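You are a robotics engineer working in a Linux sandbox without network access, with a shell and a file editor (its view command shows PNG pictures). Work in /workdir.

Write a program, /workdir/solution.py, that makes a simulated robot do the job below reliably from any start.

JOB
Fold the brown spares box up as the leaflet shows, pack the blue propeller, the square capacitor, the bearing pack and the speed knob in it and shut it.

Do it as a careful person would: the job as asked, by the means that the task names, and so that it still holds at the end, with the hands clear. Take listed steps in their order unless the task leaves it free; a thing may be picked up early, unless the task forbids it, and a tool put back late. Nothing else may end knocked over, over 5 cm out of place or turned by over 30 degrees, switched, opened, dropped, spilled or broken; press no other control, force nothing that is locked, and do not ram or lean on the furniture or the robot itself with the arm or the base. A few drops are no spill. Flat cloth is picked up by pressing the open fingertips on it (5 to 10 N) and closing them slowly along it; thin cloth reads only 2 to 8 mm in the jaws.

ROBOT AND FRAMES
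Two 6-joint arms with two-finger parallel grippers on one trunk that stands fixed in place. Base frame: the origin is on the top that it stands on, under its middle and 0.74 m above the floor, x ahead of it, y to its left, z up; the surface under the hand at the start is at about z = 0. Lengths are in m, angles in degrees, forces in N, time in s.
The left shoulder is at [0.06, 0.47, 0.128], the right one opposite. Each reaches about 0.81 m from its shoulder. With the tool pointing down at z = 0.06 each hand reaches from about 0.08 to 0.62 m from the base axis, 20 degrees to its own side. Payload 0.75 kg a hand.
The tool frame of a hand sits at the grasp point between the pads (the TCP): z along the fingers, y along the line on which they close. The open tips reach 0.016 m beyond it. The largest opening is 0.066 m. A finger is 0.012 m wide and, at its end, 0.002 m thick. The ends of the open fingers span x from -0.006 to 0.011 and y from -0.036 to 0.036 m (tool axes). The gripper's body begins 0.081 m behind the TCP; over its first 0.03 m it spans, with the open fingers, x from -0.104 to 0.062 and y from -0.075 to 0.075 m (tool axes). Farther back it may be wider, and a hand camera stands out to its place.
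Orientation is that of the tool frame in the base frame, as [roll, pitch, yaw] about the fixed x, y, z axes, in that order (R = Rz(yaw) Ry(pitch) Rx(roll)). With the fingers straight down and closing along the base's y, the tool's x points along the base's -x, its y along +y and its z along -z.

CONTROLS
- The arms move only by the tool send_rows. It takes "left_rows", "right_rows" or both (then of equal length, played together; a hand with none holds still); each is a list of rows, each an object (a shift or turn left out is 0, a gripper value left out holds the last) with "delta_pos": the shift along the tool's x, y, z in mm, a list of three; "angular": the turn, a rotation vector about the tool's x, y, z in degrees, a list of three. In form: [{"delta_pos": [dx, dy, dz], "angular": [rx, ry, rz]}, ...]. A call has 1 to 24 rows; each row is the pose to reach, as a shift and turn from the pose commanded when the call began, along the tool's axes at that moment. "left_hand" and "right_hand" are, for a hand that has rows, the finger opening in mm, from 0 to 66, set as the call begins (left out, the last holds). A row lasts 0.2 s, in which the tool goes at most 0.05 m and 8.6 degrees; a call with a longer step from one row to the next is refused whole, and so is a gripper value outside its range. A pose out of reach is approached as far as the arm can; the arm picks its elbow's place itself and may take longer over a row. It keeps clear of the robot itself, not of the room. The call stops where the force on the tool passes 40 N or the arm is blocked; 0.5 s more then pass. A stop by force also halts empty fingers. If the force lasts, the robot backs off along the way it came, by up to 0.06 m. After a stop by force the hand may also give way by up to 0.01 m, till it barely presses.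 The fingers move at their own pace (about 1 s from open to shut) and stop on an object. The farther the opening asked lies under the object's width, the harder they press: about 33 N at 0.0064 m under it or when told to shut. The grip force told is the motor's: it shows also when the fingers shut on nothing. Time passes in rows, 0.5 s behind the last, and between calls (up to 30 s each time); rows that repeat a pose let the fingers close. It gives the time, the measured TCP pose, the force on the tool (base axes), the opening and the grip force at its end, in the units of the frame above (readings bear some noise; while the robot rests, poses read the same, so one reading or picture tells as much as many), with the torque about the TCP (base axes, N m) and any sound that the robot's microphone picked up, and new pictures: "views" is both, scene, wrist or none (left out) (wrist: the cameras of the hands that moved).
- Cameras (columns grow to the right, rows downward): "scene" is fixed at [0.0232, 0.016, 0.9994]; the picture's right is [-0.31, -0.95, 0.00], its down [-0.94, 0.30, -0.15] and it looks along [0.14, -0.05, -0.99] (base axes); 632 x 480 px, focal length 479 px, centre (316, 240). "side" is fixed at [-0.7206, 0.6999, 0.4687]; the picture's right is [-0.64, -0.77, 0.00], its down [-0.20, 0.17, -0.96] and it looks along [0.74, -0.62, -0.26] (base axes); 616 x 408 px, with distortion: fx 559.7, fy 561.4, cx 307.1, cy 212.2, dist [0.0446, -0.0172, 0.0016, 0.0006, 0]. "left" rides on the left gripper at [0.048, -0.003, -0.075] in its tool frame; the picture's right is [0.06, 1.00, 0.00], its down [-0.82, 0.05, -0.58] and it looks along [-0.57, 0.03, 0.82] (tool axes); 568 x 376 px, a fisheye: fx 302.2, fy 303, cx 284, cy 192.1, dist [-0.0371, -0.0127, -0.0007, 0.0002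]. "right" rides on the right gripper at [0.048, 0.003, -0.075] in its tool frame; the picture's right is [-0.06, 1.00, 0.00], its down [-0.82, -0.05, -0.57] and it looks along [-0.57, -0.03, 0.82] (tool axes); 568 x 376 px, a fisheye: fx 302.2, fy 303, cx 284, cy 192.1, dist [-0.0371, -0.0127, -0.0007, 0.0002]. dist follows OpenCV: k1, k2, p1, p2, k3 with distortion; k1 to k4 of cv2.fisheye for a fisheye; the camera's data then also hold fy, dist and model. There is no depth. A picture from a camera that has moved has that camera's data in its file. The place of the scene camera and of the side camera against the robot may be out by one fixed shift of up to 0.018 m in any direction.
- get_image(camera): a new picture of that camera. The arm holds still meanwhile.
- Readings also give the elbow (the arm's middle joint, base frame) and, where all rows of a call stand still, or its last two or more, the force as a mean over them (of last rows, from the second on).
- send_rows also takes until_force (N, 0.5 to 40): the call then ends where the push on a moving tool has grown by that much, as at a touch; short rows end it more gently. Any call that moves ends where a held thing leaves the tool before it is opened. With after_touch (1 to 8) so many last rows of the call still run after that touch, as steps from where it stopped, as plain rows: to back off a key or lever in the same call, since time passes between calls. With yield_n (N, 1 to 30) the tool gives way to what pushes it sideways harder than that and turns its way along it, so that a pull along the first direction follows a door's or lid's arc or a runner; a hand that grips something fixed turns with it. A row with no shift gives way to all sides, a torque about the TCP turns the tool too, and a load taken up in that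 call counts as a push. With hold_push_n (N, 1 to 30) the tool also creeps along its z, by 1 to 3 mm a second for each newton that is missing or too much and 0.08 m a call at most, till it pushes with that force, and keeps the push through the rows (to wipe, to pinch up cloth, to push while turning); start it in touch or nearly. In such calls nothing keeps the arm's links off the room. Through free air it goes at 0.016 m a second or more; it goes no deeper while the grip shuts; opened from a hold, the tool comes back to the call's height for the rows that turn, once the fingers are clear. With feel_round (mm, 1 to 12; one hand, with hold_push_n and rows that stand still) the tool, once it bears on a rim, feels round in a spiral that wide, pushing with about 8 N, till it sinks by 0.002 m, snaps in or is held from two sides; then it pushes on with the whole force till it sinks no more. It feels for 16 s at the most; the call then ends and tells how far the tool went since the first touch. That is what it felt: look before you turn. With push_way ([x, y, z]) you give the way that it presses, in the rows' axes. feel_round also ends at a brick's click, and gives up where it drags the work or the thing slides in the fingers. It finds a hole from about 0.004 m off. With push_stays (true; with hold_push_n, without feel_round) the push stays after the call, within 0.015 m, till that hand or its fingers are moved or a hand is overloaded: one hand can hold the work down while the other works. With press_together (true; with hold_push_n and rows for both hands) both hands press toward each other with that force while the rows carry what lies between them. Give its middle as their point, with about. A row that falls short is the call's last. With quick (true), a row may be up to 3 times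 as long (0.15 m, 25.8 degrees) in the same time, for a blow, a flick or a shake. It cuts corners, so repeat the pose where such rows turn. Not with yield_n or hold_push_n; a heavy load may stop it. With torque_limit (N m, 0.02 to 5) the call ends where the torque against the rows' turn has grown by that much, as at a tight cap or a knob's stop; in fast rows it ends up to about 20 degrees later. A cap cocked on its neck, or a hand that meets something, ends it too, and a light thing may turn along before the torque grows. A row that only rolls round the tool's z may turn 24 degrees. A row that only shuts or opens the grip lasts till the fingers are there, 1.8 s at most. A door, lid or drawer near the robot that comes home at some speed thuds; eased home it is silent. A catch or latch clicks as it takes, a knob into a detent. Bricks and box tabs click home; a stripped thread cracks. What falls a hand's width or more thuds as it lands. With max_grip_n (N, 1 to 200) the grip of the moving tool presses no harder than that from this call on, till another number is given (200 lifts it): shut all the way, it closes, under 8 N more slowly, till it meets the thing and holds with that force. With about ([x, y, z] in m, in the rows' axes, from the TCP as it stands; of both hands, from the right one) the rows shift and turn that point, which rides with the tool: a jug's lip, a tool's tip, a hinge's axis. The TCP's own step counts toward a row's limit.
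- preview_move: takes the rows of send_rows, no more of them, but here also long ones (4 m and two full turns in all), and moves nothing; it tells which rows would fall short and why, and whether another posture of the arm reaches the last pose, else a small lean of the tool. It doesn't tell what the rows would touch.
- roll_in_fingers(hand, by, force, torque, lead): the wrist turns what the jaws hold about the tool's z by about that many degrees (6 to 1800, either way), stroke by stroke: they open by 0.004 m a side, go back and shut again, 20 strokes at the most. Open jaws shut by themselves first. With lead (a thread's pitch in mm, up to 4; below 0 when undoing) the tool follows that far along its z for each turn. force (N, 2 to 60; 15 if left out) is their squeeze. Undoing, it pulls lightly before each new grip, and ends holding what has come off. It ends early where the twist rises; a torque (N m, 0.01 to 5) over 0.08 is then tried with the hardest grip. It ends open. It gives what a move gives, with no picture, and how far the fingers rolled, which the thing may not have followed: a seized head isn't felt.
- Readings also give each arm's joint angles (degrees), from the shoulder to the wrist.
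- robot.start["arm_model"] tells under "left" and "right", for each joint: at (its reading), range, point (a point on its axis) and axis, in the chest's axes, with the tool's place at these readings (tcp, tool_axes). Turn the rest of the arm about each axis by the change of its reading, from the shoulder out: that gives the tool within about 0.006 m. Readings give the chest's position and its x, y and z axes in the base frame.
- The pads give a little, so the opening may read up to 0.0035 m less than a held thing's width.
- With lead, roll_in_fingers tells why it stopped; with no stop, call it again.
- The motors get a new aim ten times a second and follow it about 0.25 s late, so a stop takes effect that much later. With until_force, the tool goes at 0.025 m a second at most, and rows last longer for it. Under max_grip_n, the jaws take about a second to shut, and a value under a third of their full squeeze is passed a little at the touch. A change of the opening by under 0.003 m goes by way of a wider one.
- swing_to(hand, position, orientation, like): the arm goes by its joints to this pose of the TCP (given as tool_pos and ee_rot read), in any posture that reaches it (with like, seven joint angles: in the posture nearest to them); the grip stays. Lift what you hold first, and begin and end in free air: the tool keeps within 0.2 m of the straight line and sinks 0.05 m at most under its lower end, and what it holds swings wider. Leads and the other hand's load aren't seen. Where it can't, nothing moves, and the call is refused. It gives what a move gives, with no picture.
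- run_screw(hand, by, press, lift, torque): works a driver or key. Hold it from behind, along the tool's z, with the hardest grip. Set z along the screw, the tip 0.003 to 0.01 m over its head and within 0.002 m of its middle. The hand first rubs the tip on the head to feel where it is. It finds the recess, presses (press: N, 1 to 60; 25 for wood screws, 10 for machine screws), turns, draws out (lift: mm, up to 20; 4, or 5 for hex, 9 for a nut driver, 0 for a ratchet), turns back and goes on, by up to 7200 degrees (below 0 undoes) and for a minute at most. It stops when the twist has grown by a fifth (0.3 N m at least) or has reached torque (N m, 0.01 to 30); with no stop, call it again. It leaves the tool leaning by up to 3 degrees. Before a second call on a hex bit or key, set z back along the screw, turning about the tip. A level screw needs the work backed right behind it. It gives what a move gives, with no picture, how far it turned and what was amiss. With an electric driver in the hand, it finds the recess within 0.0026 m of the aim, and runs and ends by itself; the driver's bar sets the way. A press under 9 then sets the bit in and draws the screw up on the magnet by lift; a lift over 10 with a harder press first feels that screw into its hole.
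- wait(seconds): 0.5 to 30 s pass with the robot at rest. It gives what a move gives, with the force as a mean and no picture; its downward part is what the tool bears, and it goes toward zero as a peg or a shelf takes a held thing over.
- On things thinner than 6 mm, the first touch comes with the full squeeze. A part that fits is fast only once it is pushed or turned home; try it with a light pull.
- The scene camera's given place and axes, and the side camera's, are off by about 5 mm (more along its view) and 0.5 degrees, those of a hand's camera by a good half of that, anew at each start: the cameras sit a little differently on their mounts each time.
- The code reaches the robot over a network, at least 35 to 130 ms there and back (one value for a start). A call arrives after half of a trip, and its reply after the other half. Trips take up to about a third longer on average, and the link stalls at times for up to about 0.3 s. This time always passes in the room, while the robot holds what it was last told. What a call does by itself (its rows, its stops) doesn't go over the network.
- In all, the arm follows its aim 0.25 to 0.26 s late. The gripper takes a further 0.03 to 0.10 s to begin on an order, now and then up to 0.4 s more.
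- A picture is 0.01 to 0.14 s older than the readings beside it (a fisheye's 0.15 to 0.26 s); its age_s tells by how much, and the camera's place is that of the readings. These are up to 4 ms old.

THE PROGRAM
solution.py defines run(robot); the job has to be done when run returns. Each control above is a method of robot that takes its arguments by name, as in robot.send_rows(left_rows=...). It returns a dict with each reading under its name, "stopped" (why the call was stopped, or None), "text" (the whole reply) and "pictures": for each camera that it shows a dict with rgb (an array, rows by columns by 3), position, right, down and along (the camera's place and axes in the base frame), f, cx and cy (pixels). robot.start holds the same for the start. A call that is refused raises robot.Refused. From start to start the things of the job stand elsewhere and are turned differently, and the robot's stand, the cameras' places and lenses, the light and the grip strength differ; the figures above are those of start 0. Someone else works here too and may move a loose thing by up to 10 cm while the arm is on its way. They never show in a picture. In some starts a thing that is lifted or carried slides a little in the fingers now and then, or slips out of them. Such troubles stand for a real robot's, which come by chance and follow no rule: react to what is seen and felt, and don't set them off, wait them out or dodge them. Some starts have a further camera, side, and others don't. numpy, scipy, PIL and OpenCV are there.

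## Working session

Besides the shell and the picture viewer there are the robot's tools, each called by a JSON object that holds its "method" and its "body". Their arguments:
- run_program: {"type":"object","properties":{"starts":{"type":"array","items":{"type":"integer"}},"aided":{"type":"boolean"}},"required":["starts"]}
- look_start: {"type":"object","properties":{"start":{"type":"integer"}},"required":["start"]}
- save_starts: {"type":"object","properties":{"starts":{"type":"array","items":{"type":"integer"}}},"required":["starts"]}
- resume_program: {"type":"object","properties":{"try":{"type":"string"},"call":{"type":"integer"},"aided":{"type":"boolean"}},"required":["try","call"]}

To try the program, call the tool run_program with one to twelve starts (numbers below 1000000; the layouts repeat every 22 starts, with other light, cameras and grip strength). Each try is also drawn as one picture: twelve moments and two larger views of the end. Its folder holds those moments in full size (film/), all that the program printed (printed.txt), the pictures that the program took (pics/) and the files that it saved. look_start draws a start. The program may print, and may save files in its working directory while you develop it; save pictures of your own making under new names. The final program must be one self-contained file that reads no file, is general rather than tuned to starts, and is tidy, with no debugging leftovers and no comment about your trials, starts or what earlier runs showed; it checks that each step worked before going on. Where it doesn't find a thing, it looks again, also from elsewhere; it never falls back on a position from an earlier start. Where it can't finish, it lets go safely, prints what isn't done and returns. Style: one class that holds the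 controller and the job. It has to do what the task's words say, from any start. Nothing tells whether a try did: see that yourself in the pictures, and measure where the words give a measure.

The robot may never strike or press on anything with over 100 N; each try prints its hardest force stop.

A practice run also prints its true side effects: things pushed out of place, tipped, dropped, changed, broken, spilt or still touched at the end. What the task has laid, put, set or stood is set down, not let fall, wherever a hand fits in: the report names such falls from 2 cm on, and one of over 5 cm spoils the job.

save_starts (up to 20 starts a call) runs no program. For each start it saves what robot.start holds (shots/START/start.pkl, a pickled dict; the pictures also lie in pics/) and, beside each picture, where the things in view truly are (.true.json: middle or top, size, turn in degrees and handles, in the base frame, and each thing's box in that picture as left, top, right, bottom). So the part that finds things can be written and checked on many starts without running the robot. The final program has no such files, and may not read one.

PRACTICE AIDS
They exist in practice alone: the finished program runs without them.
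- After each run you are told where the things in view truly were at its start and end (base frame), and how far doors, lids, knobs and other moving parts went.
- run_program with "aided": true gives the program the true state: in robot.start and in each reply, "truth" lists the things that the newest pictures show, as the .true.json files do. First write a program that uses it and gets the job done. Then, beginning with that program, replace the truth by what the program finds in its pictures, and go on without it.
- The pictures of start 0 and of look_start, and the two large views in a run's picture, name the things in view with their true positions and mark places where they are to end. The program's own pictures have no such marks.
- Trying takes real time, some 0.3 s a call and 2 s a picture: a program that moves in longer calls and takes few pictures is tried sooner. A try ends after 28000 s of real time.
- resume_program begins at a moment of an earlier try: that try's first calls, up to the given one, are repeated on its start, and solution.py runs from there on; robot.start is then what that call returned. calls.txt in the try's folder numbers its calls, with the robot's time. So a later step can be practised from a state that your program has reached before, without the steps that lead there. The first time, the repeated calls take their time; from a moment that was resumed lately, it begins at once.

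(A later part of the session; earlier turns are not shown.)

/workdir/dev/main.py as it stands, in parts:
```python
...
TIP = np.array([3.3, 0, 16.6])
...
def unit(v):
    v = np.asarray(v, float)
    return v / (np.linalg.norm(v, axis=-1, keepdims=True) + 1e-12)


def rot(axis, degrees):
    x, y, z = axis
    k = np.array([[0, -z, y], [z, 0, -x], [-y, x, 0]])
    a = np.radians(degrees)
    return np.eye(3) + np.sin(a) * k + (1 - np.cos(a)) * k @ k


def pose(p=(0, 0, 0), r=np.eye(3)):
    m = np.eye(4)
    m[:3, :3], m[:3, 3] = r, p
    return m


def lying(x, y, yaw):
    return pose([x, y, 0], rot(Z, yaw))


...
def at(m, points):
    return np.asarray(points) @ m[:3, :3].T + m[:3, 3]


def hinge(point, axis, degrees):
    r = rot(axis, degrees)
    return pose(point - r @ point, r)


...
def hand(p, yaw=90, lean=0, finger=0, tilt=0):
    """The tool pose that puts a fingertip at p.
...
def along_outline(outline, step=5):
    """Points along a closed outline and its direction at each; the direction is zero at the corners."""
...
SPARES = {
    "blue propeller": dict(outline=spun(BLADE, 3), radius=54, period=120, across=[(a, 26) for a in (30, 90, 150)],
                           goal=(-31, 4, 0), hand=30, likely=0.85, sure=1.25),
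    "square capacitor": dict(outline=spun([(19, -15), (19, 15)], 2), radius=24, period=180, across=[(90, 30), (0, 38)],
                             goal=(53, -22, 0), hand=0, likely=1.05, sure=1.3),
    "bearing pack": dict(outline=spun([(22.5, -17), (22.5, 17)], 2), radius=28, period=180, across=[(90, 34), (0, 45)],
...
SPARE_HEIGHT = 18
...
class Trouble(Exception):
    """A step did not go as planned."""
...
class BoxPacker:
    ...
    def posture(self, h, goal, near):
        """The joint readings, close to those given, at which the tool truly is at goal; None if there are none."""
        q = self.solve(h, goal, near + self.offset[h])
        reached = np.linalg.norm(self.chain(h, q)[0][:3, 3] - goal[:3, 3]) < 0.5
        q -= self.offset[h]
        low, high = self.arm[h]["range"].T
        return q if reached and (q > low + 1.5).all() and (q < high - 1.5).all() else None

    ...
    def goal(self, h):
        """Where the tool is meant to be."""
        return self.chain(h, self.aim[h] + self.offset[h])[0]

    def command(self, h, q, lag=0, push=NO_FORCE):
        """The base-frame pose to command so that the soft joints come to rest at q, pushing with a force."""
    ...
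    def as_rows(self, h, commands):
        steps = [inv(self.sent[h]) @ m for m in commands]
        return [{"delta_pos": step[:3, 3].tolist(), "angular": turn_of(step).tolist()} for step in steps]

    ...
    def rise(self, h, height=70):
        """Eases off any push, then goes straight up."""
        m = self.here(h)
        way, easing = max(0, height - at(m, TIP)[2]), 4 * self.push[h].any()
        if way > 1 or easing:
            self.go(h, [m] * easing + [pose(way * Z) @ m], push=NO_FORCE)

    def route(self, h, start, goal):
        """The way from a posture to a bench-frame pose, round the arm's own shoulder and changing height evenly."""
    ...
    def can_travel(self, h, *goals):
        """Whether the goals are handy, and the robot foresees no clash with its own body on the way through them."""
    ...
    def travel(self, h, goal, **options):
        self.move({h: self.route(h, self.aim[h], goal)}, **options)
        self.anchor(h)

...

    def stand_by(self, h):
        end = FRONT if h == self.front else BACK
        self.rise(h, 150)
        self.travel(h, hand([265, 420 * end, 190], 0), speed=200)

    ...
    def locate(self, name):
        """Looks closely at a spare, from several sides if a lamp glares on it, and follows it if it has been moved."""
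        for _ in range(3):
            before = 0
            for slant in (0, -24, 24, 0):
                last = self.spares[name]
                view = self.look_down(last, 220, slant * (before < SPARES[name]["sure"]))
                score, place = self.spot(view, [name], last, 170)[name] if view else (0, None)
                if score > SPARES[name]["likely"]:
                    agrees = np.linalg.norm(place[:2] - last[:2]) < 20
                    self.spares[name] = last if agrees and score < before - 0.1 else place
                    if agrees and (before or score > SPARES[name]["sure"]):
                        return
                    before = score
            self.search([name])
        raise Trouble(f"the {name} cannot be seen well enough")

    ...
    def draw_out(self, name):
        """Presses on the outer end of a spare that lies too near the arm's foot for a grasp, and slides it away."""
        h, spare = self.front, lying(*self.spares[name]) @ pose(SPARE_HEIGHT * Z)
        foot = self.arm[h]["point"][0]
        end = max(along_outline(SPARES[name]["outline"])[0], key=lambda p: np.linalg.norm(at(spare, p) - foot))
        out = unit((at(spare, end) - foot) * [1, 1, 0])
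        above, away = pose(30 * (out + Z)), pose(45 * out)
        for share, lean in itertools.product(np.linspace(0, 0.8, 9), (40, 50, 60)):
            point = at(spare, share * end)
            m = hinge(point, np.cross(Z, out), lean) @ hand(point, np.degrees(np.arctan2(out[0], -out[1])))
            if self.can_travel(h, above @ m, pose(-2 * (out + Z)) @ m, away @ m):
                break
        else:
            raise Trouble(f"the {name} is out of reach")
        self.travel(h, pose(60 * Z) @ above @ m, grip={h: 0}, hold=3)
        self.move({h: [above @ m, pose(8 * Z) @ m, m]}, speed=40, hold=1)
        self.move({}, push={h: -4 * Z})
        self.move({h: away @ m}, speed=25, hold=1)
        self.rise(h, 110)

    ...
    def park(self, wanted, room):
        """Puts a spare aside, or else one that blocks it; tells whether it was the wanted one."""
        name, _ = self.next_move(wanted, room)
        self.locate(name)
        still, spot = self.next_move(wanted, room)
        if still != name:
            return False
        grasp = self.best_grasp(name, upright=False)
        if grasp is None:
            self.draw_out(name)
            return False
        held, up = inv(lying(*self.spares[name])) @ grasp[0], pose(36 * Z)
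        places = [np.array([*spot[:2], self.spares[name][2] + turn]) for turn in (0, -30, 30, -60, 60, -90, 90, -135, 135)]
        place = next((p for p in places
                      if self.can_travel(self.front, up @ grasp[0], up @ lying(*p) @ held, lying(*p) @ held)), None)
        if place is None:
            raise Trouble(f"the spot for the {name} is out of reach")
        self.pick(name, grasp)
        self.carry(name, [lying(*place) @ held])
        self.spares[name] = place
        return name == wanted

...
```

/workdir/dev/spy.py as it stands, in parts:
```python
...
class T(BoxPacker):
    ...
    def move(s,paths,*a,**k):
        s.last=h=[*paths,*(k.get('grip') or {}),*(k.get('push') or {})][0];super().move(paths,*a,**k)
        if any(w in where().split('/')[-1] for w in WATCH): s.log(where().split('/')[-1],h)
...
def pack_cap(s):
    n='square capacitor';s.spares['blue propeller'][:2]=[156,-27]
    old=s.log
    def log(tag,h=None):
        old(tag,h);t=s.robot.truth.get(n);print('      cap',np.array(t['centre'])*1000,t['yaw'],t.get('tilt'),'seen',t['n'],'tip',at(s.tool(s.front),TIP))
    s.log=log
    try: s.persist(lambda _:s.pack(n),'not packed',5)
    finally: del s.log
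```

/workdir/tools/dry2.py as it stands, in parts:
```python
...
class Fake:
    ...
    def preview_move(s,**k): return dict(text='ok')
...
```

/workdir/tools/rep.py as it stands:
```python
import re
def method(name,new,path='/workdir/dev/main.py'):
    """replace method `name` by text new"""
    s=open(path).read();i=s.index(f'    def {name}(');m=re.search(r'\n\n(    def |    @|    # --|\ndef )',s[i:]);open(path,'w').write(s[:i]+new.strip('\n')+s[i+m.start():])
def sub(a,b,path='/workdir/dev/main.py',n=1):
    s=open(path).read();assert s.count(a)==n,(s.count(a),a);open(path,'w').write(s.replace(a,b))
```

{"method": "resume_program", "body": {"try": "112_start171", "call": 830, "aided": true}}

```text
start 171: the program ran to its end; ended at 1416 s after 261 calls; force stops 0; side effects: none; picture: runs/115_start171/film.png
truly, at the start (base frame, m): brown spares box middle [0.211, -0.104, 0.002], turned 172.0 degrees; blue propeller middle [0.131, 0.176, 0.01], turned -124.0 degrees; brown spares box inside top [0.211, -0.106, 0.003], turned 172.0 degrees; square capacitor middle [0.067, 0.334, 0.009], turned 177.0 degrees; bearing pack middle [0.029, 0.096, 0.009], turned -82.0 degrees; speed knob middle [0.234, 0.317, 0.009], turned 130.0 degrees; brown spares box left lid wing middle [0.283, -0.32, 0.002], turned to 0.0 degrees (shut 90.0, open 0.0); brown spares box lid flap middle [0.172, -0.397, 0.002], turned to 0.0 degrees (shut 90.0, open 0.0); marker pen middle [0.48, 0.35, 0.009], turned -78.0 degrees; brown spares box left back ear middle [0.307, -0.221, 0.002], turned to 0.0 degrees (shut 90.0, open 0.0); brown spares box lid middle [0.184, -0.304, 0.002], turned to 0.0 degrees (shut 90.0, open 0.0); leaflet middle [0.491,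 -0.162, 0.133], turned -87.0 degrees; desk calendar middle [0.56, 0.21, 0.065], turned -98.0 degrees; brown spares box back wall middle [0.197, -0.207, 0.002], turned to -0.0 degrees (shut 90.0, open 0.0); brown spares box right lid wing middle [0.084, -0.294, 0.002], turned to 0.0 degrees (shut 90.0, open 0.0); brown spares box left side middle [0.321, -0.119, 0.002], turned to 0.0 degrees (shut 90.0, open 0.0)
truly, at the end (base frame, m): brown spares box middle [0.181, 0.028, 0.002], turned 177.0 degrees; blue propeller middle [0.153, 0.026, 0.013], turned -9.0 degrees; brown spares box inside top [0.181, 0.027, 0.003], turned 177.0 degrees; square capacitor middle [0.133, 0.403, 0.009], turned -176.0 degrees; bearing pack middle [0.174, 0.303, 0.009], turned -141.0 degrees; speed knob middle [0.234, 0.317, 0.009], turned 130.0 degrees; brown spares box wall top middle [0.185, 0.104, 0.05], turned to 86.7 degrees (shut 90.0, open 0.0); brown spares box right front ear middle [0.128, 0.107, 0.026], turned to 89.6 degrees (shut 90.0, open 0.0); brown spares box front wall middle [0.185, 0.108, 0.026], turned to 89.4 degrees (shut 90.0, open 0.0); brown spares box inner wall middle [0.185, 0.1, 0.026], turned to 92.5 degrees (shut 90.0, open 0.0); brown spares box lid flap middle [0.169, -0.216, 0.116], turned to 77.2 degrees (shut 90.0, open 0.0); brown spares box left front ear middle [0.243, 0.101, 0.026], turned to 89.6 degrees (shut 90.0, open 0.0); marker pen middle [0.48, 0.35, 0.009], turned -78.0 degrees; brown spares box right side middle [0.095, 0.033, 0.026], turned to 89.0 degrees (shut 90.0, open 0.0); brown spares box left lid wing middle [0.254, -0.155, 0.078], turned to 89.7 degrees (shut 90.0, open 0.0); brown spares box lid middle [0.172, -0.157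, 0.061], turned to 2.2 degrees (shut 90.0, open 0.0)
truly, parts that move: brown spares box left lid wing turns from 90 (shut) to 0 (open) degrees: 0 at the start, -0.9 to 151.4 on the way, 89.7 at the end; brown spares box lid flap turns from 90 (shut) to 0 (open) degrees: 0 at the start, -16.6 to 131.9 on the way, 77.2 at the end; brown spares box left back ear turns from 90 (shut) to 0 (open) degrees: 0 at the start, -8.1 to 157.3 on the way, 93.2 at the end; brown spares box lid turns from 90 (shut) to 0 (open) degrees: 0 at the start, -3.1 to 3.2 on the way, 2.2 at the end; brown spares box back wall turns from 90 (shut) to 0 (open) degrees: -0 at the start, -0.7 to 90.7 on the way, 27.7 at the end; brown spares box right lid wing turns from 90 (shut) to 0 (open) degrees: 0 at the start, 0 to 153.7 on the way, 91.2 at the end; brown spares box left side turns from 90 (shut) to 0 (open) degrees: 0 at the start, 0 to 138.5 on the way, 89 at the end; brown spares box right back ear turns from 90 (shut) to 0 (open) degrees: 0 at the start, -11.7 to 157.8 on the way, 93.5 at the end
```

```bash
cd /workdir && cp dev/main_v7.py solution.py; cat runs/115_*/out.txt | cut -c1-200 | grep -v "would fall short" | head -90; grep -c "would fall short" runs/115_*/out.txt
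```

```text
{'left_ft_force': [-0.6, -1.3, -2.2], 'left_width': 0.066, 'right_ft_force': [-1.7, -0.6, -3.0], 'right_width': 0.064}
832 sync tip [-128.4 -282.6  110.9] d [0. 0. 0.] w 66.0 F3 err [ 5.7 -3.4 -1.4] fW=90 FL=77 BW=28 fS=89 WT=87 IW=92 FW=89 nFE=90 fFE=90 nS=89
834 sync tip [ 90.6 451.1 235.2] d [0. 0. 0.] w 64.0 F4 err [ 5.7 -3.4 -1.4] 
840 survey [96 98] err [ 5.1 -4.6 -0.7] fBE=93 nBE=94
852 locate square capacitor [ 145.5 -406.5  100. ] [91, 107, 105] err [ 12.5  -3.5 -76. ]
852 grasp square capacitor True None
856 locate square capacitor [ 133.5 -406.5    5. ] [133] err [ 0.5 -3.5  9. ]
860 grasp square capacitor False None
Trying again, because the square capacitor is out of reach [pack:1322/park:898/draw_out:846].
898 survey [96 98] err [ 5.3 -4.6 -0.7] 
902 locate square capacitor [ 133.5 -406.5    0. ] [142] err [ 0.5 -3.5  4. ]
902 grasp square capacitor True None
906 locate square capacitor [ 133.5 -406.5    0. ] [141] err [ 0.5 -3.5  4. ]
910 grasp square capacitor False None
Trying again, because the square capacitor is out of reach [pack:1322/park:898/draw_out:846].
948 survey [96 98] err [ 5.3 -4.6 -0.7] 
952 locate square capacitor [ 132.  -406.5    0. ] [144] err [-1.  -3.5  4. ]
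952 grasp square capacitor True None
956 locate square capacitor [ 132.  -406.5    0. ] [142] err [-1.  -3.5  4. ]
960 grasp square capacitor False None
Trying again, because the square capacitor is out of reach [pack:1322/park:898/draw_out:846].
998 survey [94 98] err [ 5.3 -4.6 -0.7] 
1002 locate square capacitor [ 132.  -406.5    0. ] [145] err [-1.  -3.5  4. ]
1002 grasp square capacitor True None
1006 locate square capacitor [ 132.  -406.5    0. ] [144] err [-1.  -3.5  4. ]
1010 grasp square capacitor False None
Trying again, because the square capacitor is out of reach [pack:1322/park:898/draw_out:846].
1047 survey [95 98] err [ 5.3 -4.6 -0.7] 
1051 locate square capacitor [ 132.  -406.5    0. ] [144] err [-1.  -3.5  4. ]
1051 grasp square capacitor True None
1055 locate square capacitor [ 132.  -406.5    0. ] [145] err [-1.  -3.5  4. ]
1059 grasp square capacitor False None
Trying again, because the square capacitor is out of reach [pack:1322/park:898/draw_out:846].
FAIL @ 1091   File "/workdir/dev/spy.py", line 186, in pack_cap;  line 467, in persist;main.Trouble: not packed [];
155
```

```bash
cd /workdir && cat >> dev/spy.py <<'EOF'
def limit_map(s):
    h=s.front;foot=s.arm[h]['point'][0]*[1,1,0];s.move({},grip={h:0},hold=4)
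    def ok(goal,out):
        try:
            q,commands=s.aim[h],[]
            for g in (pose(30*Z+40*out)@goal,goal):
                for m in s.route(h,q,g):
                    q=s.posture(h,m,q)
                    if q is None: return False
                    commands.append(s.command(h,q))
            return 'fall short' not in s.robot.r.preview_move(**{h+'_rows':s.as_rows(h,commands)})['text']
        except Trouble: return False
    def least(b,z,rel,lean):
        out=rot(Z,b)@X;lo,hi=80,144
        for _ in range(6):
            r=(lo+hi)/2;p=foot+r*out+z*Z
            if ok(hinge(p,np.cross(Z,out),lean)@hand(p,b+rel),out): hi=r
            else: lo=r
        return int(hi)
    for z in (8,13,18,24,30):
        for rel in (0,90): print('z',z,'rel',rel,[least(42,z,rel,lean) for lean in (30,40,50,60,70)])
    for b in (-20,0,20,60,90,110): print('bearing',b,[least(b,18,90,lean) for lean in (40,60)])
EOF
tools/m "11,10,load='114_start171',sync=830,pre=limit_map"
```

```text
(no output)
```

{"method": "resume_program", "body": {"try": "112_start171", "call": 830, "aided": true}}

```text
start 171: the program ran to its end; ended at 1321 s after 377 calls; force stops 0; side effects: none; picture: runs/116_start171/film.png
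truly, at the start (base frame, m): brown spares box middle [0.211, -0.104, 0.002], turned 172.0 degrees; blue propeller middle [0.131, 0.176, 0.01], turned -124.0 degrees; brown spares box inside top [0.211, -0.106, 0.003], turned 172.0 degrees; square capacitor middle [0.067, 0.334, 0.009], turned 177.0 degrees; bearing pack middle [0.029, 0.096, 0.009], turned -82.0 degrees; speed knob middle [0.234, 0.317, 0.009], turned 130.0 degrees; brown spares box left lid wing middle [0.283, -0.32, 0.002], turned to 0.0 degrees (shut 90.0, open 0.0); brown spares box lid flap middle [0.172, -0.397, 0.002], turned to 0.0 degrees (shut 90.0, open 0.0); marker pen middle [0.48, 0.35, 0.009], turned -78.0 degrees; brown spares box left back ear middle [0.307, -0.221, 0.002], turned to 0.0 degrees (shut 90.0, open 0.0); brown spares box lid middle [0.184, -0.304, 0.002], turned to 0.0 degrees (shut 90.0, open 0.0); leaflet middle [0.491, -0.162, 0.133], turned -87.0 degrees; desk calendar middle [0.56, 0.21, 0.065], turned -98.0 degrees; brown spares box back wall middle [0.197, -0.207, 0.002], turned to -0.0 degrees (shut 90.0, open 0.0); brown spares box right lid wing middle [0.084, -0.294, 0.002], turned to 0.0 degrees (shut 90.0, open 0.0); brown spares box left side middle [0.321, -0.119, 0.002], turned to 0.0 degrees (shut 90.0, open 0.0)
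truly, at the end (base frame, m): brown spares box middle [0.181, 0.028, 0.002], turned 177.0 degrees; blue propeller middle [0.153, 0.026, 0.013], turned -9.0 degrees; brown spares box inside top [0.181, 0.027, 0.003], turned 177.0 degrees; square capacitor middle [0.133, 0.403, 0.009], turned -176.0 degrees; bearing pack middle [0.174, 0.303, 0.009], turned -141.0 degrees; speed knob middle [0.234, 0.317, 0.009], turned 130.0 degrees; brown spares box wall top middle [0.185, 0.104, 0.05], turned to 86.7 degrees (shut 90.0, open 0.0); brown spares box front wall middle [0.185, 0.108, 0.026], turned to 89.4 degrees (shut 90.0, open 0.0); brown spares box inner wall middle [0.185, 0.1, 0.026], turned to 92.5 degrees (shut 90.0, open 0.0); brown spares box lid flap middle [0.169, -0.216, 0.116], turned to 77.2 degrees (shut 90.0, open 0.0); brown spares box left front ear middle [0.243, 0.101, 0.026], turned to 89.6 degrees (shut 90.0, open 0.0); brown spares box right side middle [0.095, 0.033, 0.026], turned to 89.0 degrees (shut 90.0, open 0.0); brown spares box left lid wing middle [0.254, -0.155, 0.078], turned to 89.7 degrees (shut 90.0, open 0.0); brown spares box lid middle [0.172, -0.157, 0.061], turned to 2.2 degrees (shut 90.0, open 0.0); brown spares box left side middle [0.268, 0.024, 0.026], turned to 89.0 degrees (shut 90.0, open 0.0); brown spares box right back ear middle [0.118, -0.043, 0.026], turned to 93.5 degrees (shut 90.0, open 0.0)
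truly, parts that move: brown spares box left lid wing turns from 90 (shut) to 0 (open) degrees: 0 at the start, 0 to 89.7 on the way, 89.7 at the end; brown spares box lid flap turns from 90 (shut) to 0 (open) degrees: 0 at the start, 0 to 77.2 on the way, 77.2 at the end; brown spares box left back ear turns from 90 (shut) to 0 (open) degrees: 0 at the start, 0 to 0 on the way, 0 at the end; brown spares box lid turns from 90 (shut) to 0 (open) degrees: 0 at the start, 0 to 2.2 on the way, 2.2 at the end; brown spares box back wall turns from 90 (shut) to 0 (open) degrees: -0 at the start, -0 to -0 on the way, -0 at the end; brown spares box right lid wing turns from 90 (shut) to 0 (open) degrees: 0 at the start, 0 to 91.2 on the way, 91.2 at the end; brown spares box left side turns from 90 (shut) to 0 (open) degrees: 0 at the start, 0 to 89 on the way, 89 at the end; brown spares box wall top turns from 90 (shut) to 0 (open) degrees: 86.7 at the start, 86.7 to 86.7 on the way, 86.7 at the end
```

```bash
cd /workdir && cp dev/main_v7.py solution.py; cat runs/116_*/out.txt | cut -c1-200 | tail -n +4; grep "would fall short" runs/115_*/out.txt | sed -n '5,31p' | cut -c1-125 | awk 'NR%3==0'
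```

```text
z 8 rel 0 [108, 105, 101, 96, 92]
z 8 rel 90 [109, 105, 101, 97, 92]
z 13 rel 0 [110, 108, 105, 101, 100]
z 13 rel 90 [109, 107, 104, 100, 97]
z 18 rel 0 [111, 110, 108, 106, 106]
z 18 rel 90 [110, 108, 106, 104, 102]
z 24 rel 0 [113, 114, 114, 114, 113]
z 24 rel 90 [110, 109, 109, 108, 109]
z 30 rel 0 [114, 115, 115, 114, 114]
z 30 rel 90 [111, 111, 112, 112, 112]
bearing -20 [109, 104]
bearing 0 [99, 95]
bearing 20 [107, 102]
bearing 60 [102, 98]
bearing 90 [101, 97]
bearing 110 [106, 102]
   TEXT 863 ["left hand would fall short: row 4, 5, 6 (row 4: the arm would meet the robot's body; short"] pack:1322/park:898
   TEXT 866 ["left hand would fall short: row 4, 5, 6 (row 4: the arm would meet the robot's body; short"] pack:1322/park:898
   TEXT 869 ["left hand would fall short: row 4, 5, 6 (row 4: the arm would meet the robot's body; short"] pack:1322/park:898
   TEXT 872 ["left hand would fall short: row 5 (row 5: the arm would meet the robot's body; short by 0."] pack:1322/park:898
   TEXT 875 ["left hand would fall short: row 5 (row 5: the arm would meet the robot's body; short by 0."] pack:1322/park:898
   TEXT 878 ["left hand would fall short: row 5 (row 5: the arm would meet the robot's body; short by 0."] pack:1322/park:898
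   TEXT 881 ["left hand would fall short: row 5 (row 5: the arm would meet the robot's body; short by 0."] pack:1322/park:898
   TEXT 884 ["left hand would fall short: row 5 (row 5: the arm would meet the robot's body; short by 0."] pack:1322/park:898
   TEXT 887 ["left hand would fall short: row 5 (row 5: the arm would meet the robot's body; short by 0."] pack:1322/park:898
```

```bash
cd /workdir && tools/py - <<'EOF'
from rep import *
sub('''        above, away = pose(30 * (out + Z)), pose(45 * out)
''','''        above, away = pose(30 * (out + Z)), pose(45 * out)
        self.move({}, grip={h: 0}, hold=5)
''')
sub("self.travel(h, pose(60 * Z) @ above @ m, grip={h: 0}, hold=3)","self.travel(h, pose(60 * Z) @ above @ m)")
EOF
tools/m "11,10,load='114_start171',sync=830,pre=pack_cap,watch=['draw_out']"
```

```text
(no output)
```

{"method": "resume_program", "body": {"try": "112_start171", "call": 830, "aided": true}}

```text
start 171: the program ran to its end; ended at 1472 s after 239 calls; force stops 0; side effects: none; picture: runs/117_start171/film.png
truly, at the start (base frame, m): brown spares box middle [0.211, -0.104, 0.002], turned 172.0 degrees; blue propeller middle [0.131, 0.176, 0.01], turned -124.0 degrees; brown spares box inside top [0.211, -0.106, 0.003], turned 172.0 degrees; square capacitor middle [0.067, 0.334, 0.009], turned 177.0 degrees; bearing pack middle [0.029, 0.096, 0.009], turned -82.0 degrees; speed knob middle [0.234, 0.317, 0.009], turned 130.0 degrees; brown spares box left lid wing middle [0.283, -0.32, 0.002], turned to 0.0 degrees (shut 90.0, open 0.0); brown spares box lid flap middle [0.172, -0.397, 0.002], turned to 0.0 degrees (shut 90.0, open 0.0); marker pen middle [0.48, 0.35, 0.009], turned -78.0 degrees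; brown spares box left back ear middle [0.307, -0.221, 0.002], turned to 0.0 degrees (shut 90.0, open 0.0); brown spares box lid middle [0.184, -0.304, 0.002], turned to 0.0 degrees (shut 90.0, open 0.0); leaflet middle [0.491, -0.162, 0.133], turned -87.0 degrees; desk calendar middle [0.56, 0.21, 0.065], turned -98.0 degrees; brown spares box back wall middle [0.197, -0.207, 0.002], turned to -0.0 degrees (shut 90.0, open 0.0); brown spares box right lid wing middle [0.084, -0.294, 0.002], turned to 0.0 degrees (shut 90.0, open 0.0); brown spares box left side middle [0.321, -0.119, 0.002], turned to 0.0 degrees (shut 90.0, open 0.0)
truly, at the end (base frame, m): brown spares box middle [0.181, 0.028, 0.002], turned 177.0 degrees; blue propeller middle [0.153, 0.026, 0.013], turned -9.0 degrees; brown spares box inside top [0.181, 0.027, 0.003], turned 177.0 degrees; square capacitor middle [0.133, 0.403, 0.009], turned -176.0 degrees; bearing pack middle [0.174, 0.303, 0.009], turned -141.0 degrees; speed knob middle [0.235, 0.317, 0.009], turned 130.0 degrees; brown spares box wall top middle [0.185, 0.104, 0.05], turned to 86.7 degrees (shut 90.0, open 0.0); brown spares box front wall middle [0.185, 0.108, 0.026], turned to 89.4 degrees (shut 90.0, open 0.0); brown spares box inner wall middle [0.185, 0.1, 0.026], turned to 92.5 degrees (shut 90.0, open 0.0); brown spares box right front ear middle [0.128, 0.107, 0.026], turned to 89.6 degrees (shut 90.0, open 0.0); brown spares box left front ear middle [0.243, 0.101, 0.026], turned to 89.6 degrees (shut 90.0, open 0.0); marker pen middle [0.48, 0.35, 0.009], turned -78.0 degrees; brown spares box lid flap middle [0.169, -0.216, 0.116], turned to 77.2 degrees (shut 90.0, open 0.0); brown spares box right side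 middle [0.095, 0.033, 0.026], turned to 89.0 degrees (shut 90.0, open 0.0); brown spares box left side middle [0.268, 0.024, 0.026], turned to 89.0 degrees (shut 90.0, open 0.0); brown spares box left lid wing middle [0.254, -0.155, 0.078], turned to 89.7 degrees (shut 90.0, open 0.0)
truly, parts that move: brown spares box left lid wing turns from 90 (shut) to 0 (open) degrees: 0 at the start, 0 to 89.7 on the way, 89.7 at the end; brown spares box lid flap turns from 90 (shut) to 0 (open) degrees: 0 at the start, 0 to 77.2 on the way, 77.2 at the end; brown spares box left back ear turns from 90 (shut) to 0 (open) degrees: 0 at the start, 0 to 93.2 on the way, 93.2 at the end; brown spares box lid turns from 90 (shut) to 0 (open) degrees: 0 at the start, 0 to 2.2 on the way, 2.2 at the end; brown spares box back wall turns from 90 (shut) to 0 (open) degrees: -0 at the start, -0 to 27.7 on the way, 27.7 at the end; brown spares box right lid wing turns from 90 (shut) to 0 (open) degrees: 0 at the start, 0 to 91.2 on the way, 91.2 at the end; brown spares box left side turns from 90 (shut) to 0 (open) degrees: 0 at the start, 0 to 89 on the way, 89 at the end; brown spares box wall top turns from 90 (shut) to 0 (open) degrees: 86.7 at the start, 86.7 to 86.7 on the way, 86.7 at the end
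```

```bash
cd /workdir && cp dev/main_v7.py solution.py; cat runs/117_*/out.txt | cut -c1-170 | grep -v "would fall short" | tail -n +4 | head -90
```

```text
840 survey [96 98] err [ 5.3 -4.6 -0.7] fBE=93 nBE=94
852 locate square capacitor [ 142.5 -406.5  170. ] [91, 107, 105] err [ 9.5 -3.5 -6. ]
852 grasp square capacitor True None
856 locate square capacitor [ 133.5 -406.5    0. ] [137] err [ 0.5 -3.5  4. ]
860 grasp square capacitor False None
863 draw_out:840 tip [ -58.6 -389.3  117.3] d [-0.1 -0.7 -0.1] w 0.0 F3 err [ 5.4 -5.  -0.7] 
      cap [133. 403.   9.] -176.0 0 seen 863 tip [ 142.4 -424.1  117.3]
   TEXT 881 ['left hand out of reach, approached as far as the arm can: row 12 (row 12: the arm would me'] pack:1323/park:899/draw_out:849
Trying again, because a pose was out of reach [pack:1323/park:899/draw_out:849].
885 anchor left [3.7 4.3 5.9] 0.8s let_go:455
894 survey [96 98] err [ 5.4 -4.6 -0.7] 
898 locate square capacitor [ 133.5 -406.5    0. ] [143] err [ 0.5 -3.5  4. ]
898 grasp square capacitor True None
902 locate square capacitor [ 132.  -406.5    0. ] [142] err [-1.  -3.5  4. ]
906 grasp square capacitor False None
909 draw_out:840 tip [ -67.3 -389.5  117. ] d [ 0.1 -1.2 -0.4] w 0.0 F2 err [ 5.4 -4.9 -0.7] 
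      cap [133. 403.   9.] -176.0 0 seen 909 tip [ 133.6 -424.6  117. ]
   TEXT 927 ['left hand out of reach, approached as far as the arm can: row 12 (row 12: the arm would me'] pack:1323/park:899/draw_out:849
Trying again, because a pose was out of reach [pack:1323/park:899/draw_out:849].
931 anchor left [2.9 2.6 3.7] 0.8s let_go:455
940 survey [95 98] err [ 5.2 -4.6 -0.7] 
944 locate square capacitor [ 132.  -406.5    0. ] [145] err [-1.  -3.5  4. ]
944 grasp square capacitor True None
948 locate square capacitor [ 132.  -406.5    0. ] [145] err [-1.  -3.5  4. ]
952 grasp square capacitor False None
955 draw_out:840 tip [ -68.7 -389.5  117.2] d [-0.  -1.3 -0.2] w 0.0 F1 err [ 5.3 -4.9 -0.8] 
      cap [133. 403.   9.] -176.0 0 seen 955 tip [ 132.  -424.6  117.2]
   TEXT 973 ['left hand out of reach, approached as far as the arm can: row 12 (row 12: the arm would me'] pack:1323/park:899/draw_out:849
Trying again, because a pose was out of reach [pack:1323/park:899/draw_out:849].
977 anchor left [3.1 2.6 3.4] 0.8s let_go:455
985 survey [96 98] err [ 5.3 -4.6 -0.7] 
989 locate square capacitor [ 132.  -406.5    0. ] [147] err [-1.  -3.5  4. ]
989 grasp square capacitor True None
993 locate square capacitor [ 132.  -406.5    0. ] [145] err [-1.  -3.5  4. ]
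997 grasp square capacitor False None
1000 draw_out:840 tip [ -69.2 -389.9  116.8] d [-0.5 -1.7 -0.6] w 0.0 F2 err [ 5.3 -4.8 -0.7] 
      cap [133. 403.   9.] -176.0 0 seen 1000 tip [ 131.6 -425.1  116.8]
   TEXT 1018 ['left hand out of reach, approached as far as the arm can: row 12 (row 12: the arm would me'] pack:1323/park:899/draw_out:849
Trying again, because a pose was out of reach [pack:1323/park:899/draw_out:849].
1022 anchor left [2.3 2.2 2.9] 0.8s let_go:455
1030 survey [96 98] err [ 5.1 -4.6 -0.7] 
1034 locate square capacitor [ 132. -408.    0.] [145] err [-1. -5.  4.]
1034 grasp square capacitor True None
1038 locate square capacitor [ 132.  -406.5    0. ] [146] err [-1.  -3.5  4. ]
1042 grasp square capacitor False None
1045 draw_out:840 tip [ -69.7 -392.2  115.6] d [-1.  -2.5 -1.8] w 0.0 F1 err [ 5.1 -4.9 -0.7] 
      cap [133. 403.   9.] -176.0 0 seen 1045 tip [ 131.1 -427.4  115.6]
   TEXT 1063 ['left hand out of reach, approached as far as the arm can: row 12 (row 12: the arm would me'] pack:1323/park:899/draw_out:849
Trying again, because a pose was out of reach [pack:1323/park:899/draw_out:849].
1067 anchor left [3.3 2.6 5.1] 0.8s let_go:455
FAIL @ 1069   File "/workdir/dev/spy.py", line 186, in pack_cap;  line 467, in persist;main.Trouble: not packed [];
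```

```bash
cd /workdir && tools/py - <<'EOF'
from rep import *
method('draw_out','''
    def draw_out(self, name):
        """Presses on the outer end of a spare that lies too near the arm's foot for a grasp, and slides it away."""
        h, spare = self.front, lying(*self.spares[name]) @ pose(SPARE_HEIGHT * Z)
        foot = self.arm[h]["point"][0]
        end = max(along_outline(SPARES[name]["outline"])[0], key=lambda p: np.linalg.norm(at(spare, p) - foot))
        out = unit((at(spare, end) - foot) * [1, 1, 0])
        above, margin, away = pose(30 * (out + Z)), pose(-3 * out), pose(45 * out)
        touches = [hinge(point, np.cross(Z, out), 45) @ hand(point, np.degrees(np.arctan2(out[0], -out[1])))
                   for point in at(spare, np.outer(np.linspace(0, 0.85, 12), end))]
        self.move({}, grip={h: 0}, hold=5)
        m = next((m for m in touches if self.can_travel(h, above @ m, margin @ m, away @ m)), None)
        if m is None:
            raise Trouble(f"the {name} is out of reach")
        self.travel(h, pose(60 * Z) @ above @ m)
        self.move({h: [above @ m, m]}, speed=40, hold=1)
        self.move({}, push={h: -4 * Z})
        self.move({h: away @ m}, speed=25, hold=1)
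        self.rise(h, 110)
''')
EOF
sed -i "s/'not packed',5/'not packed',4/" dev/spy.py
tools/m "11,10,load='114_start171',sync=830,pre=pack_cap,watch=['draw_out']"
```

```text
(no output)
```

{"method": "resume_program", "body": {"try": "112_start171", "call": 830, "aided": true}}

```text
start 171: the program ran to its end; ended at 1400 s after 134 calls; force stops 0; side effects: none; picture: runs/118_start171/film.png
truly, at the start (base frame, m): brown spares box middle [0.211, -0.104, 0.002], turned 172.0 degrees; blue propeller middle [0.131, 0.176, 0.01], turned -124.0 degrees; brown spares box inside top [0.211, -0.106, 0.003], turned 172.0 degrees; square capacitor middle [0.067, 0.334, 0.009], turned 177.0 degrees; bearing pack middle [0.029, 0.096, 0.009], turned -82.0 degrees; speed knob middle [0.234, 0.317, 0.009], turned 130.0 degrees; brown spares box left lid wing middle [0.283, -0.32, 0.002], turned to 0.0 degrees (shut 90.0, open 0.0); brown spares box lid flap middle [0.172, -0.397, 0.002], turned to 0.0 degrees (shut 90.0, open 0.0); marker pen middle [0.48, 0.35, 0.009], turned -78.0 degrees; brown spares box left back ear middle [0.307, -0.221, 0.002], turned to 0.0 degrees (shut 90.0, open 0.0); brown spares box lid middle [0.184, -0.304, 0.002], turned to 0.0 degrees (shut 90.0, open 0.0); leaflet middle [0.491, -0.162, 0.133], turned -87.0 degrees; desk calendar middle [0.56, 0.21, 0.065], turned -98.0 degrees; brown spares box back wall middle [0.197, -0.207, 0.002], turned to -0.0 degrees (shut 90.0, open 0.0); brown spares box right lid wing middle [0.084, -0.294, 0.002], turned to 0.0 degrees (shut 90.0, open 0.0); brown spares box left side middle [0.321, -0.119, 0.002], turned to 0.0 degrees (shut 90.0, open 0.0)
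truly, at the end (base frame, m): brown spares box middle [0.181, 0.028, 0.002], turned 177.0 degrees; blue propeller middle [0.153, 0.026, 0.013], turned -9.0 degrees; brown spares box inside top [0.181, 0.027, 0.003], turned 177.0 degrees; square capacitor middle [0.166, 0.373, 0.009], turned -177.0 degrees; bearing pack middle [0.174, 0.303, 0.009], turned -141.0 degrees; speed knob middle [0.234, 0.317, 0.009], turned 130.0 degrees; brown spares box wall top middle [0.185, 0.104, 0.05], turned to 86.7 degrees (shut 90.0, open 0.0); brown spares box front wall middle [0.185, 0.108, 0.026], turned to 89.4 degrees (shut 90.0, open 0.0); brown spares box right front ear middle [0.128, 0.107, 0.026], turned to 89.6 degrees (shut 90.0, open 0.0); brown spares box inner wall middle [0.185, 0.1, 0.026], turned to 92.5 degrees (shut 90.0, open 0.0); brown spares box left front ear middle [0.243, 0.101, 0.026], turned to 89.6 degrees (shut 90.0, open 0.0); brown spares box lid flap middle [0.169, -0.216, 0.116], turned to 77.2 degrees (shut 90.0, open 0.0); marker pen middle [0.48, 0.35, 0.009], turned -78.0 degrees; brown spares box right side middle [0.095, 0.033, 0.026], turned to 89.0 degrees (shut 90.0, open 0.0); brown spares box left side middle [0.268, 0.024, 0.026], turned to 89.0 degrees (shut 90.0, open 0.0); brown spares box left lid wing middle [0.254, -0.155, 0.078], turned to 89.7 degrees (shut 90.0, open 0.0)
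truly, parts that move: brown spares box left lid wing turns from 90 (shut) to 0 (open) degrees: 0 at the start, 0 to 89.7 on the way, 89.7 at the end; brown spares box lid flap turns from 90 (shut) to 0 (open) degrees: 0 at the start, 0 to 77.2 on the way, 77.2 at the end; brown spares box left back ear turns from 90 (shut) to 0 (open) degrees: 0 at the start, 0 to 93.2 on the way, 93.2 at the end; brown spares box lid turns from 90 (shut) to 0 (open) degrees: 0 at the start, 0 to 2.2 on the way, 2.2 at the end; brown spares box back wall turns from 90 (shut) to 0 (open) degrees: -0 at the start, -0 to 27.7 on the way, 27.7 at the end; brown spares box right lid wing turns from 90 (shut) to 0 (open) degrees: 0 at the start, 0 to 91.2 on the way, 91.2 at the end; brown spares box left side turns from 90 (shut) to 0 (open) degrees: 0 at the start, 0 to 89 on the way, 89 at the end; brown spares box wall top turns from 90 (shut) to 0 (open) degrees: 86.7 at the start, 86.7 to 86.7 on the way, 86.7 at the end
```

```bash
cd /workdir && cp dev/main_v7.py solution.py; cat runs/118_*/out.txt | cut -c1-170 | grep -v "would fall short" | tail -n +4 | head -90
```

```text
840 survey [96 98] err [ 5.3 -4.6 -0.7] fBE=93 nBE=94
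852 locate square capacitor [ 142.5 -406.5  170. ] [91, 108, 106] err [ 9.5 -3.5 -6. ]
852 grasp square capacitor True None
856 locate square capacitor [ 133.5 -408.    10. ] [138] err [ 0.5 -5.  14. ]
860 grasp square capacitor False None
863 draw_out:842 tip [ -58.6 -389.5  117. ] d [-0.1 -0.9 -0.4] w 0.0 F2 err [ 5.4 -5.  -0.7] 
      cap [133. 403.   9.] -176.0 0 seen 863 tip [ 142.4 -424.3  117. ]
877 draw_out:847 tip [ -57.3 -362.7   18. ] d [-0.7 -0.6  0. ] w 0.0 F5 err [ 5.4 -4.9 -0.7] 
      cap [132. 404.   9.] -176.0 0 seen 877 tip [ 142.8 -397.4   18. ]
880 draw_out:848 tip [ -57.4 -362.7   17.9] d [-0.8 -0.7 -0.1] w 0.0 F6 err [ 5.4 -4.9 -0.7] 
      cap [132. 404.   9.] -176.0 0 seen 880 tip [ 142.6 -397.5   17.9]
883 draw_out:849 tip [ -22.3 -333.7   18.1] d [-0.3 -0.4  0.1] w 0.0 F6 err [ 5.3 -4.7 -0.7] 
      cap [165. 373.   9.] -177.0 0 seen 883 tip [ 176.6 -367.2   18.1]
890 survey [96 98] err [ 5.3 -4.6 -0.7] 
898 locate square capacitor [ 165. -375.    0.] [128, 156] err [-1. -2.  3.]
898 grasp square capacitor True None
902 locate square capacitor [ 165. -375.  175.] [159] err [-1. -2. -2.]
903 grasp square capacitor False (array([ 165.8, -366.3,   22.5]), array([-0. , -0.3, -0.9]), 38.0)
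   TEXT 905 ['left hand out of reach, approached as far as the arm can: row 2 (row 2: the arm would meet'] pack:1321/park:905/pick:805/travel:446
Trying again, because a pose was out of reach [park:905/pick:805/travel:446].
908 anchor left [-0.5  0.4  3.2] 0.8s let_go:455
917 survey [95 98] err [ 5.5 -4.7 -0.7] 
921 locate square capacitor [ 165.  -376.5  175. ] [157] err [-1.  -3.5 -2. ]
921 grasp square capacitor True None
925 locate square capacitor [ 165.  -376.5  175. ] [157] err [-1.  -3.5 -2. ]
926 grasp square capacitor False (array([ 165.8, -367.8,   22.5]), array([-0. , -0.3, -0.9]), 38.0)
Trying again, because the spot for the square capacitor is out of reach [pack:1321/park:904].
943 survey [95 98] err [ 5.3 -4.6 -0.7] 
947 locate square capacitor [ 165.  -376.5  175. ] [158] err [-1.  -3.5 -2. ]
947 grasp square capacitor True None
951 locate square capacitor [ 165.  -376.5  175. ] [159] err [-1.  -3.5 -2. ]
952 grasp square capacitor False (array([ 165.8, -367.8,   22.5]), array([-0. , -0.3, -0.9]), 38.0)
Trying again, because the spot for the square capacitor is out of reach [pack:1321/park:904].
FAIL @ 964   File "/workdir/dev/spy.py", line 186, in pack_cap;  line 467, in persist;main.Trouble: not packed [];
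```

```bash
cd /workdir && grep "would fall short" runs/118_*/out.txt | awk '$2>900' | cut -c1-125 | head -12; sed -n 645,665p dev/main.py; python3 - <<'EOF'
import json,glob
import numpy as np
for f in sorted(glob.glob('/workdir/runs/118_start171/pics/*left.json'),key=lambda f:int(f.split('/')[-1].split('_')[0]))[-4:]:
    d=json.load(open(f));print(f.split('/')[-1],np.round(d['position'],3),np.round(d['along'],2))
EOF
```

```text
   TEXT 927 ["left hand would fall short: row 1 (row 1: the arm would meet the robot's body; short by 0."] pack:1321/park:901
   TEXT 928 ["left hand would fall short: row 1 (row 1: the arm would meet the robot's body; short by 0."] pack:1321/park:901
   TEXT 929 ["left hand would fall short: row 1, 2 (row 1: the arm would meet the robot's body; short by"] pack:1321/park:901
   TEXT 930 ["left hand would fall short: row 1 (row 1: the arm would meet the robot's body; short by 0."] pack:1321/park:901
   TEXT 931 ["left hand would fall short: row 1 (row 1: the arm would meet the robot's body; short by 0."] pack:1321/park:901
   TEXT 932 ["left hand would fall short: row 1, 2, 3 (row 1: the arm would meet the robot's body; short"] pack:1321/park:901
   TEXT 953 ["left hand would fall short: row 1 (row 1: the arm would meet the robot's body; short by 0."] pack:1321/park:901
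   TEXT 954 ["left hand would fall short: row 1 (row 1: the arm would meet the robot's body; short by 0."] pack:1321/park:901
   TEXT 955 ["left hand would fall short: row 1, 2 (row 1: the arm would meet the robot's body; short by"] pack:1321/park:901
   TEXT 956 ["left hand would fall short: row 1 (row 1: the arm would meet the robot's body; short by 0."] pack:1321/park:901
   TEXT 957 ["left hand would fall short: row 1 (row 1: the arm would meet the robot's body; short by 0."] pack:1321/park:901
   TEXT 958 ["left hand would fall short: row 1, 2, 3 (row 1: the arm would meet the robot's body; short"] pack:1321/park:901
            if self.fit(views, unknowns, (16, 10, 6, 4)).min() > 0.6:
                return
        raise Trouble("the box does not look as it should")

    def look_from(self, h, point, distance, attitudes):
        """Aims a hand's camera at a point in the first handy attitude (yaw, lean, tilt); None if there is none."""
        for yaw, lean, tilt in attitudes:
            m = hand(point, yaw, lean, 0, tilt) @ pose(TIP - [48, 0, -75] - distance * unit([-0.4, 0, 1]))
            if self.sprawl(m) < 150 and self.can_travel(h, m):
                with contextlib.suppress(OutOfReach):
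                    self.travel(h, m, grip={h: 66}, hold=3)
                    return self.picture(h)
        return None

    @staticmethod
    def sprawl(m):
        """How far the gripper sticks out toward the things that stand along the long sides of the bench."""
        body = at(m, np.vstack([HULL, TIP]))
        return (abs(body[:, 0] - 150) - 0.7 * body[:, 2]).max()

    # ------------------------------------------------------------------ getting ready
987_left.json [0.16  0.418 0.215] [ 0.03 -0.44 -0.9 ]
1004_left.json [0.18  0.098 0.313] [-0.   -0.72 -0.7 ]
1009_left.json [0.16  0.418 0.214] [ 0.03 -0.44 -0.9 ]
1013_left.json [0.16  0.418 0.214] [ 0.03 -0.44 -0.9 ]
```

```bash
cd /workdir && tools/py - <<'EOF'
from rep import *
sub('''                    if agrees and (before or score > SPARES[name]["sure"]):
                        return
''','''                    if agrees and (before or score > SPARES[name]["sure"]):
                        self.leave_shoulder()
                        return
''')
sub('''    def stand_by(self, h):
''','''    def from_foot(self, point):
        """The level way from the front arm's foot to a point."""
        return (point - self.arm[self.front]["point"][0]) * [1, 1, 0]

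    def leave_shoulder(self):
        """Takes the front hand out from beside its own shoulder, so that it has room to turn."""
        m = self.goal(self.front)
        out = self.from_foot(at(m, TIP))
        if np.linalg.norm(out) < 160:
            self.move({self.front: pose(200 * unit(out) - out) @ m})

    def stand_by(self, h):
''')
sub('''        foot = self.arm[h]["point"][0]
        end = max(along_outline(SPARES[name]["outline"])[0], key=lambda p: np.linalg.norm(at(spare, p) - foot))
        out = unit((at(spare, end) - foot) * [1, 1, 0])
''','''        end = max(along_outline(SPARES[name]["outline"])[0], key=lambda p: np.linalg.norm(self.from_foot(at(spare, p))))
        out = unit(self.from_foot(at(spare, end)))
''')
sub('''        if grasp is None:
            self.draw_out(name)
            return False
''','''        if grasp is None:
            if np.linalg.norm(self.from_foot(self.spares[name])) > 200:
                raise Trouble(f"the {name} is out of reach")
            self.draw_out(name)
            return False
''')
sub('''            raise Trouble(f"the {name} is out of reach")
        self.travel(h, pose(60 * Z)''','''            raise Trouble(f"the {name} lies too near the arm's foot")
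        self.travel(h, pose(60 * Z)''')
EOF
tools/m "11,10,load='114_start171',sync=830,pre=pack_cap,watch=['leave_shoulder']"
```

```text
(no output)
```

{"method": "resume_program", "body": {"try": "112_start171", "call": 830, "aided": true}}

```text
start 171: the program ran to its end; ended at 1421 s after 134 calls; force stops 0; side effects: none; picture: runs/119_start171/film.png
truly, at the start (base frame, m): brown spares box middle [0.211, -0.104, 0.002], turned 172.0 degrees; blue propeller middle [0.131, 0.176, 0.01], turned -124.0 degrees; brown spares box inside top [0.211, -0.106, 0.003], turned 172.0 degrees; square capacitor middle [0.067, 0.334, 0.009], turned 177.0 degrees; bearing pack middle [0.029, 0.096, 0.009], turned -82.0 degrees; speed knob middle [0.234, 0.317, 0.009], turned 130.0 degrees; brown spares box left lid wing middle [0.283, -0.32, 0.002], turned to 0.0 degrees (shut 90.0, open 0.0); brown spares box lid flap middle [0.172, -0.397, 0.002], turned to 0.0 degrees (shut 90.0, open 0.0); marker pen middle [0.48, 0.35, 0.009], turned -78.0 degrees; brown spares box left back ear middle [0.307, -0.221, 0.002], turned to 0.0 degrees (shut 90.0, open 0.0); brown spares box lid middle [0.184, -0.304, 0.002], turned to 0.0 degrees (shut 90.0, open 0.0); leaflet middle [0.491, -0.162, 0.133], turned -87.0 degrees; desk calendar middle [0.56, 0.21, 0.065], turned -98.0 degrees; brown spares box back wall middle [0.197, -0.207, 0.002], turned to -0.0 degrees (shut 90.0, open 0.0); brown spares box right lid wing middle [0.084, -0.294, 0.002], turned to 0.0 degrees (shut 90.0, open 0.0); brown spares box left side middle [0.321, -0.119, 0.002], turned to 0.0 degrees (shut 90.0, open 0.0)
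truly, at the end (base frame, m): brown spares box middle [0.181, 0.028, 0.002], turned 177.0 degrees; blue propeller middle [0.153, 0.026, 0.013], turned -9.0 degrees; brown spares box inside top [0.181, 0.027, 0.003], turned 177.0 degrees; square capacitor middle [0.237, 0.049, 0.012], turned 177.0 degrees; bearing pack middle [0.174, 0.303, 0.009], turned -141.0 degrees; speed knob middle [0.234, 0.317, 0.009], turned 130.0 degrees; brown spares box wall top middle [0.185, 0.104, 0.05], turned to 86.7 degrees (shut 90.0, open 0.0); brown spares box left front ear middle [0.243, 0.101, 0.026], turned to 89.6 degrees (shut 90.0, open 0.0); brown spares box left side middle [0.268, 0.024, 0.026], turned to 89.0 degrees (shut 90.0, open 0.0); brown spares box inner wall middle [0.185, 0.1, 0.026], turned to 92.5 degrees (shut 90.0, open 0.0); brown spares box front wall middle [0.185, 0.107, 0.026], turned to 89.4 degrees (shut 90.0, open 0.0); brown spares box left back ear middle [0.238, -0.049, 0.026], turned to 93.2 degrees (shut 90.0, open 0.0); brown spares box right side middle [0.095, 0.033, 0.026], turned to 89.0 degrees (shut 90.0, open 0.0); brown spares box back wall middle [0.176, -0.072, 0.013], turned to 27.7 degrees (shut 90.0, open 0.0); brown spares box right back ear middle [0.118, -0.043, 0.026], turned to 93.5 degrees (shut 90.0, open 0.0); brown spares box left lid wing middle [0.254, -0.155, 0.078], turned to 89.7 degrees (shut 90.0, open 0.0)
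truly, parts that move: brown spares box left lid wing turns from 90 (shut) to 0 (open) degrees: 0 at the start, 0 to 89.7 on the way, 89.7 at the end; brown spares box lid flap turns from 90 (shut) to 0 (open) degrees: 0 at the start, 0 to 77.2 on the way, 77.2 at the end; brown spares box left back ear turns from 90 (shut) to 0 (open) degrees: 0 at the start, 0 to 93.2 on the way, 93.2 at the end; brown spares box lid turns from 90 (shut) to 0 (open) degrees: 0 at the start, 0 to 2.2 on the way, 2.2 at the end; brown spares box back wall turns from 90 (shut) to 0 (open) degrees: -0 at the start, -0 to 27.7 on the way, 27.7 at the end; brown spares box right lid wing turns from 90 (shut) to 0 (open) degrees: 0 at the start, 0 to 91.2 on the way, 91.2 at the end; brown spares box left side turns from 90 (shut) to 0 (open) degrees: 0 at the start, 0 to 89 on the way, 89 at the end; brown spares box wall top turns from 90 (shut) to 0 (open) degrees: 86.7 at the start, 86.7 to 86.7 on the way, 86.7 at the end
```

```bash
cd /workdir && cp dev/main_v7.py solution.py; cat runs/119_*/out.txt | cut -c1-170 | grep -v "would fall short" | tail -n +4 | head -90
```

```text
840 survey [96 98] err [ 5.4 -4.6 -0.7] fBE=93 nBE=94
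859 leave_shoulder:478 tip [  36.3 -342.9  117.1] d [ 0.3 -0.7 -0.3] w 66.0 F3 err [ 5.4 -4.8 -0.7] 
      cap [133. 403.   9.] -176.0 0 seen 859 tip [ 235.6 -374.2  117.1]
859 locate square capacitor [ 132.  -406.5    5. ] [91, 107, 104, 140] err [-1.  -3.5  9. ]
859 grasp square capacitor True None
866 leave_shoulder:478 tip [  29.3 -329.   117.4] d [0.4 0.5 0. ] w 66.0 F4 err [ 5.4 -4.7 -0.7] 
      cap [133. 403.   9.] -176.0 0 seen 866 tip [ 228.1 -360.6  117.4]
866 locate square capacitor [ 132.  -406.5    0. ] [146] err [-1.  -3.5  4. ]
870 grasp square capacitor False None
892 survey [95 98] err [ 5.3 -4.6 -0.7] 
903 leave_shoulder:478 tip [ -11.2 -283.1  114. ] d [-1.7 -0.  -0.2] w 66.0 F3 err [ 5.3 -4.6 -0.8] 
      cap [166. 373.   9.] -177.0 0 seen 903 tip [ 185.8 -316.1  114. ]
903 locate square capacitor [ 165. -375.    0.] [123, 156] err [-1. -2.  3.]
903 grasp square capacitor True None
910 leave_shoulder:478 tip [  22.1 -319.   117.6] d [ 0.  -0.2  0.2] w 66.0 F4 err [ 5.3 -4.6 -0.8] 
      cap [166. 373.   9.] -177.0 0 seen 910 tip [ 220.4 -350.8  117.6]
910 locate square capacitor [ 166.5 -376.5  170. ] [157] err [ 0.5 -3.5 -7. ]
911 grasp square capacitor False (array([ 168. , -367.9,   22.5]), array([-0.1, -0.3, -0.9]), 38.0)
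933 survey [95 98] err [ 5.4 -4.6 -0.7] 
937 locate square capacitor [ 235.5 -376.5  175. ] [134] err [-0.5 -5.5  0. ]
938 grasp square capacitor True (array([ 238.8, -376.8,   24.6]), array([ 0.,  0., -1.]), 30.0)
964 locate square capacitor [241.5 -51.    0. ] [169] err [ 4.5 -2.  -3. ]
```

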